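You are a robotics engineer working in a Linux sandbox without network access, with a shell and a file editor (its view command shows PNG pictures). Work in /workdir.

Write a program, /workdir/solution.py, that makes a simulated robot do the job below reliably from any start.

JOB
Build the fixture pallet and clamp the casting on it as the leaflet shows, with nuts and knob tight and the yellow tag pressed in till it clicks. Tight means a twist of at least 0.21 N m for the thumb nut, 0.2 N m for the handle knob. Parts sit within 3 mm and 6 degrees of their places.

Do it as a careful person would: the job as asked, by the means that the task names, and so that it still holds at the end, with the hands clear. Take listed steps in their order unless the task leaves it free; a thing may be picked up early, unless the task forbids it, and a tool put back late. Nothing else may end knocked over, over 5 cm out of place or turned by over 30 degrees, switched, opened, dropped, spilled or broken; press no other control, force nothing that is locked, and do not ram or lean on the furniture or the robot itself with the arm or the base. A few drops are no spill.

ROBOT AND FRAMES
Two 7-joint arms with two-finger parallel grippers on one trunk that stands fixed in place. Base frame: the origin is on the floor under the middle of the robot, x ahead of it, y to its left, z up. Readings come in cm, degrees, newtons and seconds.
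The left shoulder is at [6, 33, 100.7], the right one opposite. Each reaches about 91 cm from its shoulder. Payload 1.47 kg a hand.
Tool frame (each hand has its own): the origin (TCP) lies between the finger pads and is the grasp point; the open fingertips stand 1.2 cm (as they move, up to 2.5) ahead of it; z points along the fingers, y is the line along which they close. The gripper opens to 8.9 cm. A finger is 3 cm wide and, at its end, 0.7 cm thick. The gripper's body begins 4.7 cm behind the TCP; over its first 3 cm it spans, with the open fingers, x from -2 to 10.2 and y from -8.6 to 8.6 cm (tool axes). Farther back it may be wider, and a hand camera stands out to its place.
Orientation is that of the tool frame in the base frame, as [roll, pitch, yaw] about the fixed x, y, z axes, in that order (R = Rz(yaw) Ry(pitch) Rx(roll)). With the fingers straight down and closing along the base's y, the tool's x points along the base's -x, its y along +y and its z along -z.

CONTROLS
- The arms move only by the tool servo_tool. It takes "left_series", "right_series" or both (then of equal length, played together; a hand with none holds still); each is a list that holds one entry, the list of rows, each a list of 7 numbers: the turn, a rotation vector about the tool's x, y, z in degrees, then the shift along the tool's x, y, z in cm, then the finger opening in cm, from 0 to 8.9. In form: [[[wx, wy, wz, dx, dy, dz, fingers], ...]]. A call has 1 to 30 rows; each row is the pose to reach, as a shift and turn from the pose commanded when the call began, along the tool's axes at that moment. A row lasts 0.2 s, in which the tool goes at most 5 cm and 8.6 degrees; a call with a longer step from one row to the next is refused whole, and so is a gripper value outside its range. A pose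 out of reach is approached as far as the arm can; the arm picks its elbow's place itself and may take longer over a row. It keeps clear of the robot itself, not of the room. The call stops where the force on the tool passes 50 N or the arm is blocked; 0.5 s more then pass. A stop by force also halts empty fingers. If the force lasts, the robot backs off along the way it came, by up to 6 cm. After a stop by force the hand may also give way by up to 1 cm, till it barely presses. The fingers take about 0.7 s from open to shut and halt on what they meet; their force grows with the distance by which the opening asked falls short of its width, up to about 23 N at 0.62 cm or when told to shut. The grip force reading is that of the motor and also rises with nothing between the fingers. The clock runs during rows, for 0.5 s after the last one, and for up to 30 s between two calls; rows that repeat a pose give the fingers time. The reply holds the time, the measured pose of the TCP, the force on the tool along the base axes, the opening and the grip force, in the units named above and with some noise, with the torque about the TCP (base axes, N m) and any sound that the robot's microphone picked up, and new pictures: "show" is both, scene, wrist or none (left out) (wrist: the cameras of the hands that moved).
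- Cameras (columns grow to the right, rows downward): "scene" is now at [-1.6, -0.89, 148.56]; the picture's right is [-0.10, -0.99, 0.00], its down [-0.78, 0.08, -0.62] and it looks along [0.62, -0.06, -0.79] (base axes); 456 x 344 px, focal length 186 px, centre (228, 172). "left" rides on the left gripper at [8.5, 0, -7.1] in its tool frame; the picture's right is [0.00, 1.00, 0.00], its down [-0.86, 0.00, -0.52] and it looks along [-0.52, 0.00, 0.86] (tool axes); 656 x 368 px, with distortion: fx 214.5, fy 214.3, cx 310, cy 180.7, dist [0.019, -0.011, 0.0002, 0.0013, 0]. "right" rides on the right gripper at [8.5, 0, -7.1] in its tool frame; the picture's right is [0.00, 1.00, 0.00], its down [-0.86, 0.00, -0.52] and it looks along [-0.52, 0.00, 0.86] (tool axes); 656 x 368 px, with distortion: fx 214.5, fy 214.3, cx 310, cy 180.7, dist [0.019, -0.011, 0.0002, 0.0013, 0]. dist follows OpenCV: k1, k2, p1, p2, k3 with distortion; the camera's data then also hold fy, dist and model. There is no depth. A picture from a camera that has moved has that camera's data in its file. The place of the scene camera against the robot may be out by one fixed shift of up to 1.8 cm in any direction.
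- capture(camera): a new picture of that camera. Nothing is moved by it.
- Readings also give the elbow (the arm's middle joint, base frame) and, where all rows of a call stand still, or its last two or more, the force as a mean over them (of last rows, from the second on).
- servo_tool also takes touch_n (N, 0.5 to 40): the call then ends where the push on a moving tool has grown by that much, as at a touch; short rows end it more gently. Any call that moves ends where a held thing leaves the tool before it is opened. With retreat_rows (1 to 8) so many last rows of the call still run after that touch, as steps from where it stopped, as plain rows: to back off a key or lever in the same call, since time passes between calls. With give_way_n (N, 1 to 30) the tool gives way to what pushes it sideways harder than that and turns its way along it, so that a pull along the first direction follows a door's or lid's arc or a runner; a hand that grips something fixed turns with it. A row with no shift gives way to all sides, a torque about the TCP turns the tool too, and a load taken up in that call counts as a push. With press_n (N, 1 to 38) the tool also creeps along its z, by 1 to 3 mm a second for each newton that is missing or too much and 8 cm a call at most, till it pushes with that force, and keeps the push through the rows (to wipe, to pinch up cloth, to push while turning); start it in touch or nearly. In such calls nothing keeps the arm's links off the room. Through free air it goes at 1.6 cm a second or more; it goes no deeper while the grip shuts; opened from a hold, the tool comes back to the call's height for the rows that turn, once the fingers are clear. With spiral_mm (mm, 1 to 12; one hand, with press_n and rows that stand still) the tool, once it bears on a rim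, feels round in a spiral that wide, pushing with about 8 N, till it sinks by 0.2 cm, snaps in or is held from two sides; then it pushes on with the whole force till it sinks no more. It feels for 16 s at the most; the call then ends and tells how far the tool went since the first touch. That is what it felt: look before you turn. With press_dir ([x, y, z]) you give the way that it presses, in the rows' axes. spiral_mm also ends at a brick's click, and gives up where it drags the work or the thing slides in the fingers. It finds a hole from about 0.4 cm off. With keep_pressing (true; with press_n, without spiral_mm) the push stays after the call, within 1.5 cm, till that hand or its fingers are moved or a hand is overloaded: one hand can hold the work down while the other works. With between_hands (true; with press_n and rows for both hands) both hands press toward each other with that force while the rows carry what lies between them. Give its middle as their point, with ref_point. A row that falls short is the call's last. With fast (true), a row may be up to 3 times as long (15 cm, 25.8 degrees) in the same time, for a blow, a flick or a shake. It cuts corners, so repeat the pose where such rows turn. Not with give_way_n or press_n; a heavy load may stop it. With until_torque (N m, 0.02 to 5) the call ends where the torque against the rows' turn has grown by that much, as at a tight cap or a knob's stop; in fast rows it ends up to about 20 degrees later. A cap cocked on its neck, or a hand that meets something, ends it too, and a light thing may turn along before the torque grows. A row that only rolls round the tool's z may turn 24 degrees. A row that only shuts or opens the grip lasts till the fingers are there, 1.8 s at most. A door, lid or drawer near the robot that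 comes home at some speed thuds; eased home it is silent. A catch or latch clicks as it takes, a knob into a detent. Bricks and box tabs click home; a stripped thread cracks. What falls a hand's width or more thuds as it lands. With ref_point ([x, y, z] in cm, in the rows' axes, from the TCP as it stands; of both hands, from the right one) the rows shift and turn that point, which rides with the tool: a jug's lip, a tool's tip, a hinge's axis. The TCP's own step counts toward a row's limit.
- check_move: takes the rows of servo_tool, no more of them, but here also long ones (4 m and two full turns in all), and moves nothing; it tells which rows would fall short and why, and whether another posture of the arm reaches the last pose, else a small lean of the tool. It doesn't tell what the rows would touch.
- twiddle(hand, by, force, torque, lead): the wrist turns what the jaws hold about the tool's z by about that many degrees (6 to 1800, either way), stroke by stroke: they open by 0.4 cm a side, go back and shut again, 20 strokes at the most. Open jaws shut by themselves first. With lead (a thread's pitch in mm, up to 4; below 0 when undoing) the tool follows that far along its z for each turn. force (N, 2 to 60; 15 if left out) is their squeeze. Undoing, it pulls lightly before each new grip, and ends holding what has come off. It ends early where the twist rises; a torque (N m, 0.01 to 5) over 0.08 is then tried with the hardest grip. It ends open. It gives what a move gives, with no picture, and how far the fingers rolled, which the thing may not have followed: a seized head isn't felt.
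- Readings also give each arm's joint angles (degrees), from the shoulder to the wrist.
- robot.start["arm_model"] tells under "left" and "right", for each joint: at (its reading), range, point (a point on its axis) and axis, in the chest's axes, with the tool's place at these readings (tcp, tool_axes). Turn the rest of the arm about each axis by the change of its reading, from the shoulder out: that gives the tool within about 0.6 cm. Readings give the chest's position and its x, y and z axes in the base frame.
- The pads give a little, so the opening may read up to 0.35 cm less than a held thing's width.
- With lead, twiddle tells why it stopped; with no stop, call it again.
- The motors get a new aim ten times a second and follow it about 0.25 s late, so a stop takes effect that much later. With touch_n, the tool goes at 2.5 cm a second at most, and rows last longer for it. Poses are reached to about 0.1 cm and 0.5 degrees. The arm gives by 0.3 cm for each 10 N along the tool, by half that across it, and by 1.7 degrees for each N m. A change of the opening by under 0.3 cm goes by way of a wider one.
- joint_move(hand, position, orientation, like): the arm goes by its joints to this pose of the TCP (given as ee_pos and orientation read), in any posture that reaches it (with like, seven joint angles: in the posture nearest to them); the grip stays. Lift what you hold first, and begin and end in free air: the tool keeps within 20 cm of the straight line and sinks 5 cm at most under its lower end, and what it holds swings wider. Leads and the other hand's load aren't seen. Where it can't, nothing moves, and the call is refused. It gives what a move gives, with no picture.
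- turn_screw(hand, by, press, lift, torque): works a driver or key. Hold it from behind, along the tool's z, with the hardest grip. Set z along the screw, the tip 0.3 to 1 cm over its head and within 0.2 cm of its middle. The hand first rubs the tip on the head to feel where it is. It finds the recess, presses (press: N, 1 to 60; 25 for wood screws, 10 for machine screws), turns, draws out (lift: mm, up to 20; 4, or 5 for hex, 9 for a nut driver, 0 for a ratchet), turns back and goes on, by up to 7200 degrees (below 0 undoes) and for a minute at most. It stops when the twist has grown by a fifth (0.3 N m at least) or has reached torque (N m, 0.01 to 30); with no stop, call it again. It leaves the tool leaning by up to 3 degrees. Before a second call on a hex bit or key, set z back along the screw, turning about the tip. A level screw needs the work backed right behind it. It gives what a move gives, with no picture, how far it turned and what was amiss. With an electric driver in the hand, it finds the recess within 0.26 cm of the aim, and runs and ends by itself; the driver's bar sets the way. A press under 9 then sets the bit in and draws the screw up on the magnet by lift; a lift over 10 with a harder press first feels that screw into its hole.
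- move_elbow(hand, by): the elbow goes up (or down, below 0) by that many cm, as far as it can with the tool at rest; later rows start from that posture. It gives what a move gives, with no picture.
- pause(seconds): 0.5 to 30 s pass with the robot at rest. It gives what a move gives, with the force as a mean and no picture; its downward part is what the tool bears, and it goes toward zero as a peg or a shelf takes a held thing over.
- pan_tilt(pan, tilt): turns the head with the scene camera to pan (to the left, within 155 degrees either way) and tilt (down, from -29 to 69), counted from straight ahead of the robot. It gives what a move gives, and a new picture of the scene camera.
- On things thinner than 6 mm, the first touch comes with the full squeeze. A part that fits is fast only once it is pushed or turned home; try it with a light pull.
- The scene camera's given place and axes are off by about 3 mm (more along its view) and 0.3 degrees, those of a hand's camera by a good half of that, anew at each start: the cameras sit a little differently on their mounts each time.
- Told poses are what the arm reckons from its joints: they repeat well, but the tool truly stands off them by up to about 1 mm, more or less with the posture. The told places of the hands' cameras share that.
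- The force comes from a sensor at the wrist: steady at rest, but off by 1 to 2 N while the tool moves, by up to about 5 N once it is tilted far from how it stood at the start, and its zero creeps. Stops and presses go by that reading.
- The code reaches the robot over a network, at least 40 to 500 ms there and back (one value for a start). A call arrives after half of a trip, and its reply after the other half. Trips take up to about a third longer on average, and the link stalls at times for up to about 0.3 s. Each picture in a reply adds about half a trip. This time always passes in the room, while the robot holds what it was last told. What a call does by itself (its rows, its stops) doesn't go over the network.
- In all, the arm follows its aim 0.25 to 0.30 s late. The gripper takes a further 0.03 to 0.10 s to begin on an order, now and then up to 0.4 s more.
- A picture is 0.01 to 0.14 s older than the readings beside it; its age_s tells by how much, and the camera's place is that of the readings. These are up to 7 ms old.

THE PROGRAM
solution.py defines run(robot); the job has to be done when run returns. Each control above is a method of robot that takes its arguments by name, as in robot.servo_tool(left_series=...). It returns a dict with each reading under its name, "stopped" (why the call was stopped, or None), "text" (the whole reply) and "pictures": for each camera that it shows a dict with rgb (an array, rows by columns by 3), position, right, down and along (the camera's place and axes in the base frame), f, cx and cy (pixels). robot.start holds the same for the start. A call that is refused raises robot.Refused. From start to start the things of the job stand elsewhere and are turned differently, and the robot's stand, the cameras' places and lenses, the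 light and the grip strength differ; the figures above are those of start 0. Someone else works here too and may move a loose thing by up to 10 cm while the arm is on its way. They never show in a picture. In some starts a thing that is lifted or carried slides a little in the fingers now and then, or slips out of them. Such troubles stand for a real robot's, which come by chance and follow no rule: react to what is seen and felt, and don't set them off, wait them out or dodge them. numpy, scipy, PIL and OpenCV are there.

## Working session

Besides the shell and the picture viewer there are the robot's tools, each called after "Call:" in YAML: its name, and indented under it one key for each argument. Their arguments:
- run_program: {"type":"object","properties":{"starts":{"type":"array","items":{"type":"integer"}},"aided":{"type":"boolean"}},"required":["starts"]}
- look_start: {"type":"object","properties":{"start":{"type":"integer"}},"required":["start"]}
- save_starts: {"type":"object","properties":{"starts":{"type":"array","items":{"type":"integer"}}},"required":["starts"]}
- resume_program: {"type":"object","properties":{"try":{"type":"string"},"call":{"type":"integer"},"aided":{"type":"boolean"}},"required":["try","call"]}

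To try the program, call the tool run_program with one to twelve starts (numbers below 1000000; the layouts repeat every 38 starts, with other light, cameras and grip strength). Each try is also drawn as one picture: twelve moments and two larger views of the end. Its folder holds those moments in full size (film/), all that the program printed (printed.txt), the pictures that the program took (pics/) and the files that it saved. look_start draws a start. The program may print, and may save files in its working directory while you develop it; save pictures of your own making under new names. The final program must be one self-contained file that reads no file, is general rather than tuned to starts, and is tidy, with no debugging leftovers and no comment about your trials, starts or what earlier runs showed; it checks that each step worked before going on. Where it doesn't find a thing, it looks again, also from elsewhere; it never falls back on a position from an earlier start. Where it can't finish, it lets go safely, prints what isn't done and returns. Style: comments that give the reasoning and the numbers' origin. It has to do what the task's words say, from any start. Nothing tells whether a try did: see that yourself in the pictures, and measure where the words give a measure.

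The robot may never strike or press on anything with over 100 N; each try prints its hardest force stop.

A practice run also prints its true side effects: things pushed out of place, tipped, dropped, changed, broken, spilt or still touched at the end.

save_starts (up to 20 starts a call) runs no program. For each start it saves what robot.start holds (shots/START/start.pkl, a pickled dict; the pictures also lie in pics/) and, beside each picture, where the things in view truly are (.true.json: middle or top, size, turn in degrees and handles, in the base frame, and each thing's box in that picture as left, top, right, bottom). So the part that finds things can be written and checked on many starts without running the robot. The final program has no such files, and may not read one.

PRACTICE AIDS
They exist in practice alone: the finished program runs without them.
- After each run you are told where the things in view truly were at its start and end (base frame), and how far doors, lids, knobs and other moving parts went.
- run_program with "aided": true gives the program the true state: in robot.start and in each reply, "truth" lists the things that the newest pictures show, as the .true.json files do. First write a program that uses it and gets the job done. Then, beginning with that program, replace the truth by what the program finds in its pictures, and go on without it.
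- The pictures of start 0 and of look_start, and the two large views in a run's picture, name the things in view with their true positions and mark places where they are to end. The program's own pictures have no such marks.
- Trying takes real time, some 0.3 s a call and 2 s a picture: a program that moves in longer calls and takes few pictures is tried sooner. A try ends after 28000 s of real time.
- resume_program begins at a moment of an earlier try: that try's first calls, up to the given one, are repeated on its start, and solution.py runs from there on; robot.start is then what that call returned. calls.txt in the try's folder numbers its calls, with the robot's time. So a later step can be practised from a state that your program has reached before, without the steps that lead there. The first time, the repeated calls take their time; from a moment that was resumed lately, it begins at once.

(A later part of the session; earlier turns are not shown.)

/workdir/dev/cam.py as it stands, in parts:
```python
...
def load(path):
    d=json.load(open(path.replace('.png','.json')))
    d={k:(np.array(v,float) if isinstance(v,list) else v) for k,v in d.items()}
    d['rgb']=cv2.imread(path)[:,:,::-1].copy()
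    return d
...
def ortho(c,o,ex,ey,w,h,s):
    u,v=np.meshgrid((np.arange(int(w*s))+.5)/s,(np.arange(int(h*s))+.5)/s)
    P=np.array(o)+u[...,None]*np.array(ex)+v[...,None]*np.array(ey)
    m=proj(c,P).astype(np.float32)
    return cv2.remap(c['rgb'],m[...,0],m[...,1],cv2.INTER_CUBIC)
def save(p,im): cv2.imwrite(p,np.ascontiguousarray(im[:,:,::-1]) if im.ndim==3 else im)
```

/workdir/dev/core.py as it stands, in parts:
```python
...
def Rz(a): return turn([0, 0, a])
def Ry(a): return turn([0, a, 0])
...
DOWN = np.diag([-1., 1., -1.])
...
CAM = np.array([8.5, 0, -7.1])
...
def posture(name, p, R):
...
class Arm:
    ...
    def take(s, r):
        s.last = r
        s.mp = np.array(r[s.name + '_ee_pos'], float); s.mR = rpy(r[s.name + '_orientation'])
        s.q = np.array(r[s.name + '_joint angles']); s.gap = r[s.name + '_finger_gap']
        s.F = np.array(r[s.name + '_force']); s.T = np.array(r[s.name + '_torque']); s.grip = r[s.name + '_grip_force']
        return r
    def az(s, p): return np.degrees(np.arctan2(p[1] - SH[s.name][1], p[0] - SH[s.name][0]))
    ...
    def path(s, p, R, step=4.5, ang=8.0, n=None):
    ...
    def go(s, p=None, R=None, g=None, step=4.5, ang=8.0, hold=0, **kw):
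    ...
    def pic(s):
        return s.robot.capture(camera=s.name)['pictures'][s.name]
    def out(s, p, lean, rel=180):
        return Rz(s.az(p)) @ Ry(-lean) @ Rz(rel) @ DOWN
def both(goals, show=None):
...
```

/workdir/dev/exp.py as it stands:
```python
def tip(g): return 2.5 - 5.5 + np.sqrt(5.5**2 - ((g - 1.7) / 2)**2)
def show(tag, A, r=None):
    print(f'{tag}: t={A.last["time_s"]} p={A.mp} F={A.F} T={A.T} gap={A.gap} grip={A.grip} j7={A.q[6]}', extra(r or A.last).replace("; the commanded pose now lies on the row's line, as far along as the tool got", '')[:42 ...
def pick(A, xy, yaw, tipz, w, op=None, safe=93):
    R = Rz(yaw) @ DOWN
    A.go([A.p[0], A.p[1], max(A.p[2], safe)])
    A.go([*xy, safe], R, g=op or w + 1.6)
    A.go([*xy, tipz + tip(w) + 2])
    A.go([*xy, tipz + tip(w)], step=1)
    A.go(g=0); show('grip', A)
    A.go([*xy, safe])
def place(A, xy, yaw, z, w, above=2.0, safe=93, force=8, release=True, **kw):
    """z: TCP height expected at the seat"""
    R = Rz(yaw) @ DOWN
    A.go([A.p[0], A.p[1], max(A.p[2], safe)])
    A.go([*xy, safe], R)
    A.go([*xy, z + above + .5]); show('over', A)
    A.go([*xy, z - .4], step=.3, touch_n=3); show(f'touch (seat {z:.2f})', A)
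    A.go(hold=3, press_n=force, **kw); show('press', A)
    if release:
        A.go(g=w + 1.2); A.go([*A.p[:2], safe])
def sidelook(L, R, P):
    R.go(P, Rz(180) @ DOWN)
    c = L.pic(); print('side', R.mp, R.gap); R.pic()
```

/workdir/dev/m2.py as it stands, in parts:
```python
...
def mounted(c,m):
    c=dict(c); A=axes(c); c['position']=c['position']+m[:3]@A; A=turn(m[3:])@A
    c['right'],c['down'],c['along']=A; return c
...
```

View /workdir/pics/a.png

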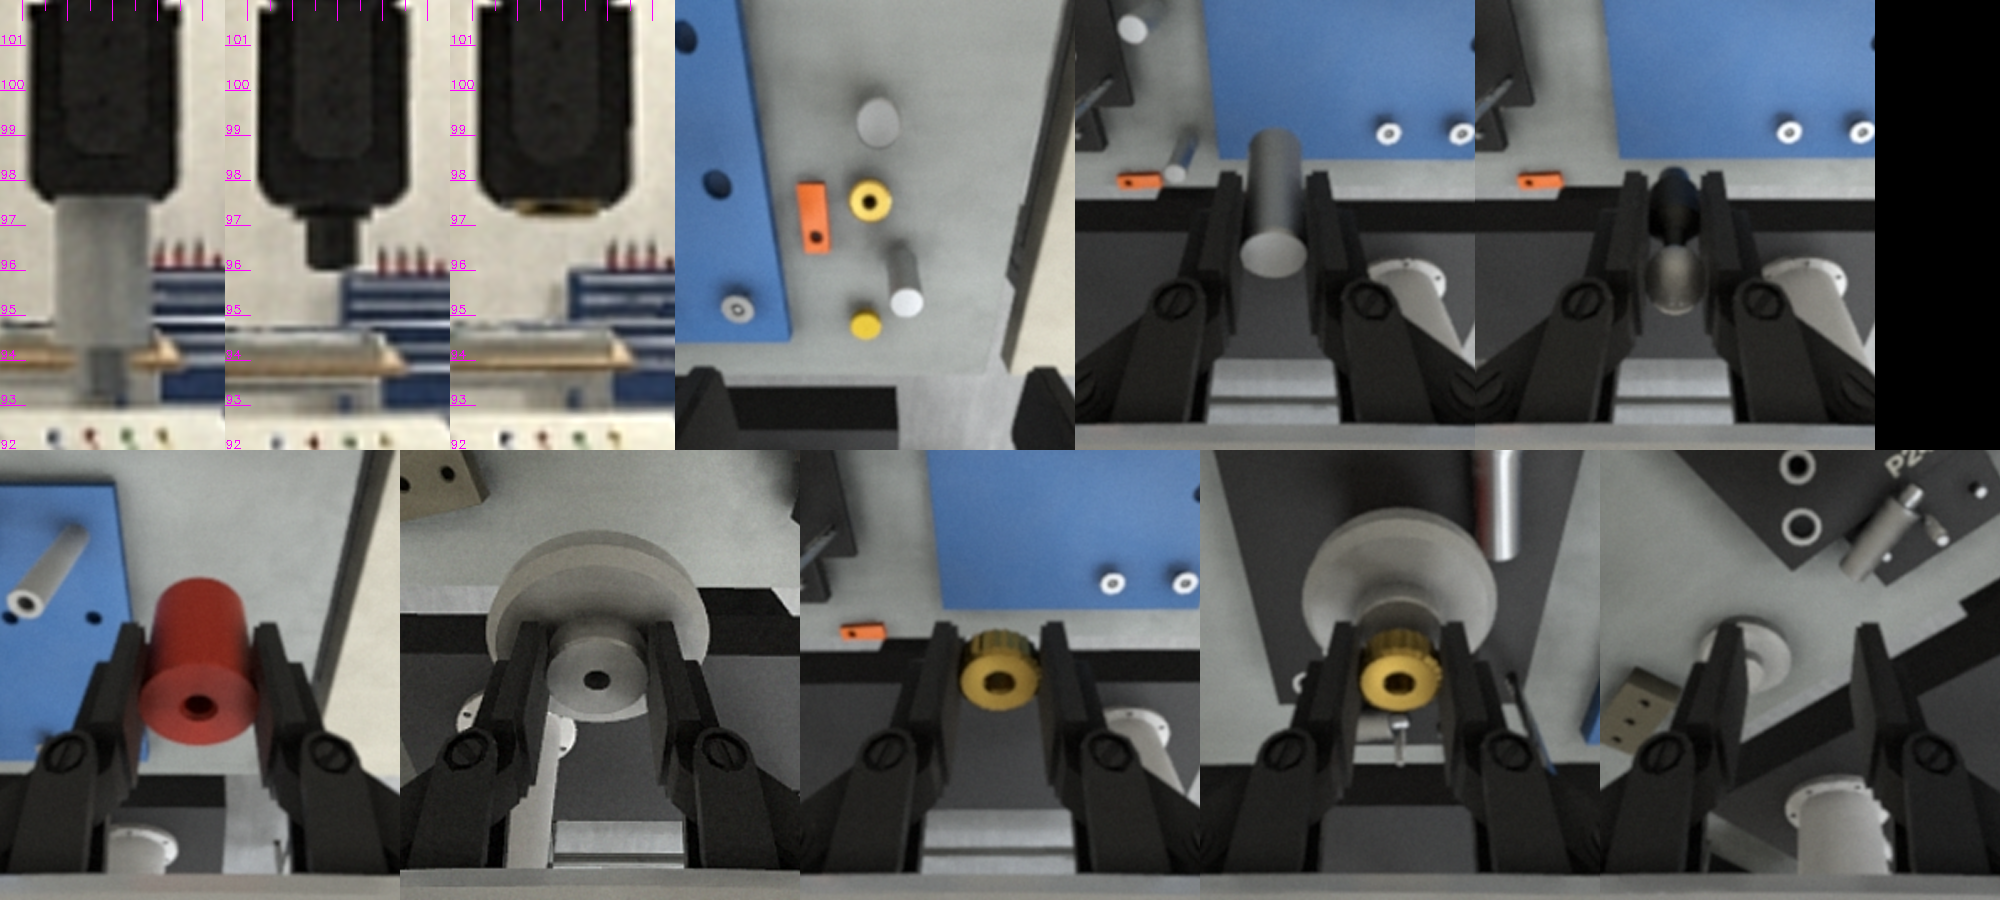

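```bash
cd /workdir; python3 -c "
import sys,glob; sys.path.insert(0,'dev')
from m2 import *
p,mL,mR=pickle.load(open('dev/cal14.pkl','rb'))
d='runs/009_start14/pics/'
ims=[]
for n in ('000','004','019','091','117'):
    c=mounted(load(d+n+'_right.png'),mR)
    im=ortho(c,[48,-28,75.2],[0,-1,0],[-1,0,0],26,26,14).copy(); cv2.circle(im,(int((42.91-28)*14),int((48-30.46)*14)),3,(255,0,255),-1); ims.append(im)
save('pics/a.png',np.hstack(ims))
"
```

```text
(no output)
```

View /workdir/pics/a.png

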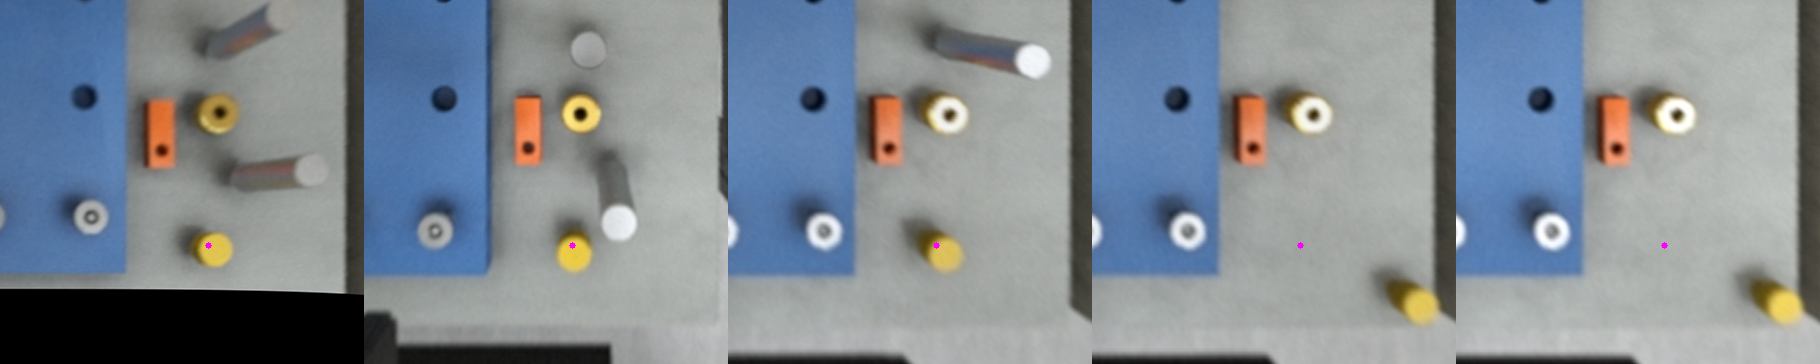

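```bash
cd /workdir; cat dev/core.py dev/cam.py dev/exp.py > solution.py; cat >> solution.py <<'EOF'

def tw(A, **kw):
    t=time.time()
    r = A.robot.twiddle(hand=A.name, **kw); A.take(r); A.p, A.R = A.mp, A.mR; A.g = A.gap; show(f'twiddle {kw} real {time.time()-t:.0f}', A)
def run(robot):
    L = Arm(robot, 'left'); R = Arm(robot, 'right')
    P = np.array([48., 6])
    show('start', R)
    for k in range(4):
        R.go(R=R.R @ Rz(40), press_n=3, ang=20); show('turn', R)
    tw(R, by=720, lead=1.25, torque=.3)
    tw(R, by=1800, lead=1.25, torque=.3)
    R.go(g=4); R.go([*R.p[:2], 97]); R.pic()
    R.go([42, -35, 100], Rz(180) @ DOWN)
    # casting by its rim
    c = np.array([50.4, 41.5])
    L.go([50.4, 41.5 + 9.6, 93], Rz(180) @ DOWN, g=3.5)
    L.go([50.4, 41.5 + 9.6, 77.3], step=2); show('down', L); L.pic()
    L.go(g=0); show('grip', L)
    L.go(L.p + [0, 0, 1], step=.5, hold=3); show('up1', L)
    L.go(L.p + [0, 0, 5], step=1, hold=3); show('up6', L); L.pic()
    robot.pause(seconds=3)
    L.take(robot.pause(seconds=1)); show('held', L); L.pic()
    R.go([48, 3, 98], Rz(90) @ Ry(-40) @ DOWN); R.pic(); R.go([42, -35, 100], Rz(180) @ DOWN)
    L.go(L.p + [0, 0, -6], step=.5, hold=3); show('down', L)
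    L.go(g=3.5); L.go(L.p + [0, 0, 12])
    pick(L, [32.7, 37.2], 193-90, 74.5, 4.8); L.pic()
    place(L, P + [-15.2, 0], 180 - 90, 74.5 + 2.25 + 2.8, 4.8, above=3.2)
    pick(L, [30.1, 51.6], 180, 75.6, 2.7); L.pic()
    place(L, P + [-15.2, 0], 180, 75.6 + 2.47 + 5.8, 2.7, above=.8, force=3, release=False)
    tw(L, by=1800, lead=1.25, torque=.3)
    L.go(g=4); L.go([*L.p[:2], 97]); L.pic()
EOF
```

```text
(no output)
```

Call:
resume_program:
  try: "009_start14"
  call: 149

```text
start 14: the program ran to its end; ended at 462 s after 56 calls; force stops 0; side effects: none; picture: runs/010_start14/film.png
truly, at the start (base frame, cm): rest post middle [30.4, -6.8, 77.3], turned 82.0 degrees; rest post middle [35.3, -45.8, 77.3], turned 13.0 degrees; rest post middle [44.8, -44.2, 77.3], turned 44.0 degrees; rest post middle [43.5, -5.7, 77.3], turned -2.0 degrees; centre pillar middle [58.0, -42.9, 76.3], turned 131.0 degrees; locating spigot middle [30.8, 24.3, 75.5], turned -87.0 degrees; datum ball middle [65.5, -17.0, 76.7], turned 135.0 degrees; handle block middle [32.7, 37.2, 75.1], turned 103.0 degrees; casting middle [50.4, 41.5, 75.7], turned 76.0 degrees; clamp sleeve middle [56.0, -27.0, 80.1], turned -90.0 degrees; clamp finger middle [25.0, -0.6, 74.5], turned -87.0 degrees; clamp washer middle [32.5, -27.0, 76.6], turned -90.0 degrees; clamp sleeve middle [56.0, -34.0, 80.1], turned -90.0 degrees; clamp finger middle [38.5, -39.8, 74.5], turned 1.0 degrees; clamp washer middle [32.5, -34.0, 76.6], turned -90.0 degrees; thumb nut middle [39.9, -43.6, 74.8], turned 171.0 degrees
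truly, at the end (base frame, cm): rest post middle [40.6, 2.0, 79.4], turned 34.0 degrees; rest post middle [55.4, 10.0, 79.4], turned 11.0 degrees; rest post middle [51.6, 1.4, 78.3], turned 102.0 degrees; rest post middle [34.5, 8.5, 78.1], turned -158.0 degrees; centre pillar middle [48.0, 6.0, 79.5], turned 136.0 degrees; locating spigot middle [48.0, 6.0, 83.3], turned -88.0 degrees; datum ball middle [58.6, -0.6, 78.8], turned -170.0 degrees; handle block middle [32.6, 5.9, 80.0], turned 89.0 degrees; casting middle [50.8, 41.6, 75.7], turned 76.0 degrees; clamp sleeve middle [56.0, -27.0, 80.1], turned -90.0 degrees; clamp finger middle [24.9, -0.6, 74.5], turned -87.0 degrees; clamp washer middle [32.5, -27.0, 76.6], turned -90.0 degrees; clamp sleeve middle [56.0, -34.0, 80.1], turned -90.0 degrees; clamp finger middle [38.5, -39.8, 74.5], turned 1.0 degrees; clamp washer middle [32.5, -34.0, 76.6], turned -90.0 degrees; thumb nut middle [39.9, -43.6, 74.8], turned 171.0 degrees
grip=28.0 j7=120.6 
turn: t=256.2 p=[47.88  6.01 88.16] F=[-5.1  0.1  3.1] T=[-0.05  0.03  0.03] gap=2.73 grip=28.1 j7=158.8 
turn: t=260.1 p=[47.89  6.02 88.21] F=[-3.1  1.2  3.7] T=[-0.1   0.07 -0.02] gap=2.73 grip=27.0 j7=-142.9 
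twiddle {'by': 720, 'lead': 1.25, 'torque': 0.3} real 109: t=300.2 p=[47.86  6.08 88.01] F=[ 0.1  0.  -0.2] T=[ 0.    0.01 -0.01] gap=4.12 grip=0.0 j7=28.1 fingers rolled: 720.0 | strokes: 5
twiddle {'by': 1800, 'lead': 1.25, 'torque': 0.3} real 156: t=363.6 p=[47.93  6.11 87.67] F=[ 0.4 -0.2 -0.1] T=[ 0.03  0.07 -0.01] gap=4.12 grip=0.2 j7=162.2 fingers rolled: 1040.0 | strokes: 7
down: t=374.2 p=[50.44 51.14 77.29] F=[ 0.  -0.3 -0.1] T=[0.06 0.   0.  ] gap=3.44 grip=0.1 j7=-25.5 
grip: t=375.4 p=[50.35 51.1  77.37] F=[-0.8 -1.3  0.4] T=[-0.45  0.05 -0.04] gap=1.71 grip=28.2 j7=-26.7 
up1: t=377.1 p=[50.4  51.02 78.29] F=[-0.5 -2.4 -0.4] T=[-0.52  0.02 -0.06] gap=1.55 grip=28.1 j7=-26.5 
up6: t=379.4 p=[50.46 51.14 83.36] F=[-0.1 -0.5 -5.1] T=[0.48 0.02 0.01] gap=1.55 grip=27.9 j7=-24.1 
held: t=384.9 p=[50.45 51.14 83.36] F=[-0.1 -0.3 -4.8] T=[0.41 0.02 0.01] gap=1.55 grip=27.9 j7=-24.2 
down: t=397.3 p=[50.44 51.07 77.51] F=[ 0.1 -0.9  2.1] T=[-0.6   0.05  0.11] gap=1.55 grip=28.3 j7=-28.0 
grip: t=408.1 p=[32.67 37.24 76.74] F=[-0.5  0.1  0.9] T=[0.13 0.06 0.01] gap=4.8 grip=27.5 j7=-81.5 
over: t=415.0 p=[32.81  6.11 83.22] F=[-0.1 -0.3 -2.6] T=[0.05 0.01 0.  ] gap=4.8 grip=28.1 j7=-47.0 
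touch (seat 79.55): t=416.7 p=[32.85  6.06 82.21] F=[-0.2 -0.7 -2.6] T=[ 0.1  -0.02 -0.01] gap=4.8 grip=27.9 j7=-46.1 stopped in row 6 (left hand): the force on the tool changed by as much as was asked
press: t=418.1 p=[32.85  5.99 82.19] F=[-3.2  0.5  5.9] T=[ 0.14 -0.11  0.01] gap=4.8 grip=27.9 j7=-45.6 
grip: t=430.4 p=[30.11 51.68 77.7 ] F=[-0.4 -0.7  0.1] T=[ 0.06 -0.01  0.  ] gap=2.67 grip=28.2 j7=-34.5 
over: t=436.8 p=[32.86  5.84 85.07] F=[-2.3  0.   5.7] T=[ 0.08  0.05 -0.01] gap=2.67 grip=27.9 j7=37.0 
touch (seat 83.87): t=437.9 p=[32.85  5.88 85.07] F=[-0.4 -1.3 -0.1] T=[ 0.07  0.   -0.01] gap=2.67 grip=27.9 j7=36.9 stopped in row 2 (left hand): the force on the tool changed by as much as was asked
press: t=439.3 p=[32.85  6.04 85.1 ] F=[-0.9 -0.9  2.6] T=[ 0.05 -0.01 -0.02] gap=2.67 grip=27.5 j7=36.6 
twiddle {'by': 1800, 'lead': 1.25, 'torque': 0.3} real 53: t=459.4 p=[33.03  6.2  84.89] F=[ 0.1 -0.3 -0.3] T=[ 0.04  0.02 -0.01] gap=0.0 grip=22.3 j7=28.1 fingers rolled: 190.0 | strokes: 2 | stopped: the grip shut on nothing
```

```bash
cd /workdir; d=$(ls -d runs/* | tail -1); echo $d; ls $d/pics/*.png; tail -1 $d/calls.txt; head -14 $d/printed.txt
```

```text
runs/010_start14
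runs/010_start14/pics/193_right.png
runs/010_start14/pics/197_left.png
runs/010_start14/pics/201_left.png
runs/010_start14/pics/205_left.png
runs/010_start14/pics/207_right.png
runs/010_start14/pics/219_left.png
runs/010_start14/pics/234_left.png
runs/010_start14/pics/244_left.png
205 462.1 s capture
start: t=252.9 p=[47.97  6.11 88.21] F=[-3.   0.6  3.4] T=[-0.08  0.02 -0.03] gap=2.73 grip=28.0 j7=45.1 
turn: t=254.0 p=[47.96  6.06 88.19] F=[-2.2  1.1  1.8] T=[-0.02  0.08  0.01] gap=2.73 grip=27.8 j7=82.8 
turn: t=255.0 p=[47.92  6.   88.17] F=[-3.9  1.3  3.6] T=[-0.12  0.02  0.02] gap=2.73 grip=28.0 j7=120.6 
turn: t=256.2 p=[47.88  6.01 88.16] F=[-5.1  0.1  3.1] T=[-0.05  0.03  0.03] gap=2.73 grip=28.1 j7=158.8 
turn: t=260.1 p=[47.89  6.02 88.21] F=[-3.1  1.2  3.7] T=[-0.1   0.07 -0.02] gap=2.73 grip=27.0 j7=-142.9 
twiddle {'by': 720, 'lead': 1.25, 'torque': 0.3} real 109: t=300.2 p=[47.86  6.08 88.01] F=[ 0.1  0.  -0.2] T=[ 0.    0.01 -0.01] gap=4.12 grip=0.0 j7=28.1 fingers rolled: 720.0 | strokes: 5
twiddle {'by': 1800, 'lead': 1.25, 'torque': 0.3} real 156: t=363.6 p=[47.93  6.11 87.67] F=[ 0.4 -0.2 -0.1] T=[ 0.03  0.07 -0.01] gap=4.12 grip=0.2 j7=162.2 fingers rolled: 1040.0 | strokes: 7
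down: t=374.2 p=[50.44 51.14 77.29] F=[ 0.  -0.3 -0.1] T=[0.06 0.   0.  ] gap=3.44 grip=0.1 j7=-25.5 
grip: t=375.4 p=[50.35 51.1  77.37] F=[-0.8 -1.3  0.4] T=[-0.45  0.05 -0.04] gap=1.71 grip=28.2 j7=-26.7 
up1: t=377.1 p=[50.4  51.02 78.29] F=[-0.5 -2.4 -0.4] T=[-0.52  0.02 -0.06] gap=1.55 grip=28.1 j7=-26.5 
up6: t=379.4 p=[50.46 51.14 83.36] F=[-0.1 -0.5 -5.1] T=[0.48 0.02 0.01] gap=1.55 grip=27.9 j7=-24.1 
held: t=384.9 p=[50.45 51.14 83.36] F=[-0.1 -0.3 -4.8] T=[0.41 0.02 0.01] gap=1.55 grip=27.9 j7=-24.2 
down: t=397.3 p=[50.44 51.07 77.51] F=[ 0.1 -0.9  2.1] T=[-0.6   0.05  0.11] gap=1.55 grip=28.3 j7=-28.0 
grip: t=408.1 p=[32.67 37.24 76.74] F=[-0.5  0.1  0.9] T=[0.13 0.06 0.01] gap=4.8 grip=27.5 j7=-81.5 
```

```bash
cd /workdir; python3 -c "
import sys,glob; sys.path.insert(0,'dev')
from m2 import *
d='runs/010_start14/pics/'
r=[load(d+n+'.png')['rgb'] for n in ('197_left','205_left','207_right','219_left','234_left','193_right')]
r[2]=r[2][::-1,::-1]
save('pics/a.png',np.vstack([np.hstack(r[:3]),np.hstack(r[3:])]))
"
```

```text
(no output)
```

View /workdir/pics/a.png

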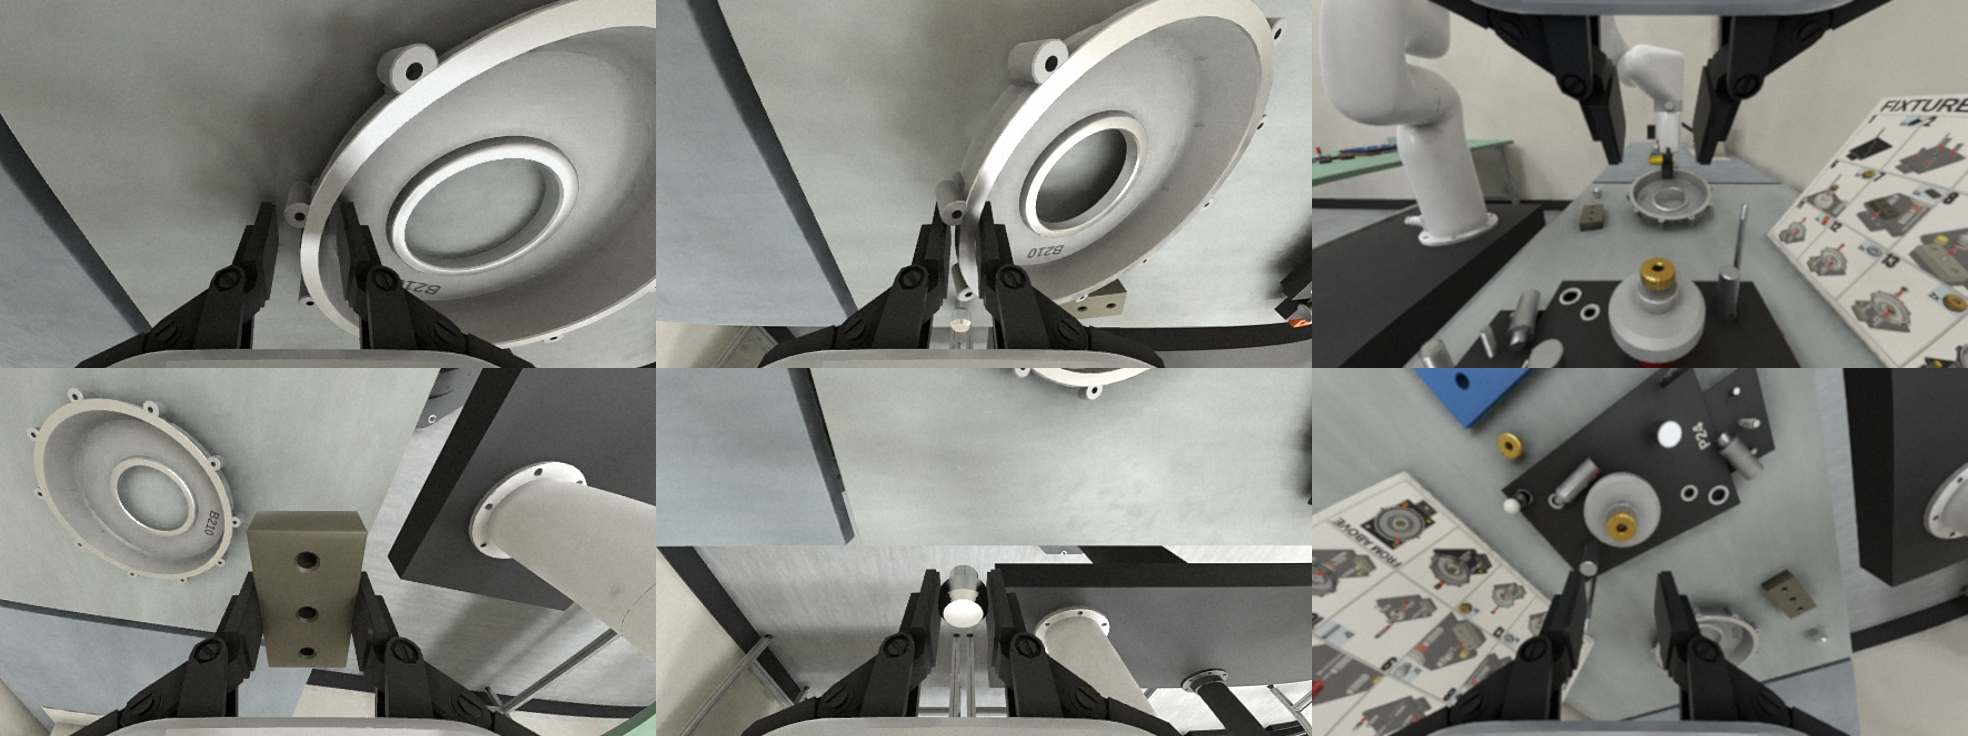

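```bash
cd /workdir; df -h . | tail -1; cat dev/core.py dev/cam.py > solution.py; cat >> solution.py <<'EOF'

def run(robot):
    L = Arm(robot, 'left'); R = Arm(robot, 'right')
    t=time.time()
    both([(L, [42, 42, 108], Rz(180) @ DOWN), (R, [42, -48, 108], Rz(180) @ DOWN)])
    sc = robot.pan_tilt(pan=0, tilt=48)['pictures']['scene']
    g = ortho(sc, [100, 50, 77], [0, -1, 0], [-1, 0, 0], 100, 85, 2).astype(np.float32).mean(2)
    T = np.ones((72, 46), np.float32); T[5:55, 6:41] = 0; T[55:66, 14:33] = 0
    s = cv2.matchTemplate(np.log(g + 10), T, cv2.TM_CCOEFF_NORMED)
    i, j = np.unravel_index(s.argmax(), s.shape)
    P = np.array([100 - (i + 30) / 2, 50 - (j + 23.5) / 2, 0]); print('pallet', P, s.max())
    T = {}
    def view(a, cam, lean, rel):
        cam = P + cam
        while True:
            Rr = a.out(cam, lean, rel); p = cam - Rr @ CAM
            if posture(a.name, p, Rr)[0] < 62: return a, p, Rr
            cam = cam - Rz(a.az(cam)) @ [1, 0, 0]
    for l, r in [(([-5, 46, 103], 0, 180), ([-5, -50, 103], 0, 180)), (([5, 44, 103], 25, 180), ([6, -50, 103], 25, 180)),
                 (([-5, 26, 103], 0, 180), ([6, -33, 103], 25, 180)), (([6, 14, 104], 20, 180), ([-5, -32, 103], 0, 180)),
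                 (([-4, 2, 102], 0, 100), ([-16, -42, 103], 0, 130)), (([-4, 8, 102], 0, 250), ([-5, -24, 103], 0, 230)),
                 (([-10, 34, 103], 0, 230), ([7, -14, 104], 25, 180)), (([-5, 46, 103], 0, 180), ([-6, -6, 102], 0, 110))]:
        res = both([view(L, *l), view(R, *r)], 'wrist')
        for x in res.get('truth', []): T[(x['name'], tuple(x['centre']))] = x
    res = R.go(*view(R, [-6, 0, 102], 0, 260)[1:], show='wrist')
    pickle.dump(list(T.values()), open('truth.pkl', 'wb'))
    import sys
    with open('moves.txt', 'w') as f:
        p0 = R.p.copy()
        for d in [(0,0,0),(0,0,0),(.03,0,0),(.06,0,0),(.09,0,0),(.12,0,0),(.06,0,0),(0,0,0),(0,.05,0),(0,.1,0),(0,0,0),(0,0,-1),(0,0,-2),(0,0,0),(0,0,-1),(0,0,-2)]:
            R.go(p0 + d); print(d, R.mp - R.p, Rot.from_matrix(R.R.T @ R.mR).as_rotvec(degrees=True), file=f)
        R.take(robot.pause(seconds=1)); print('pause', R.mp - R.p, file=f)
    print(len(T), round(time.time() - t))
EOF
```

```text
/dev/vda        252G  1.6G   80G   2% /
```

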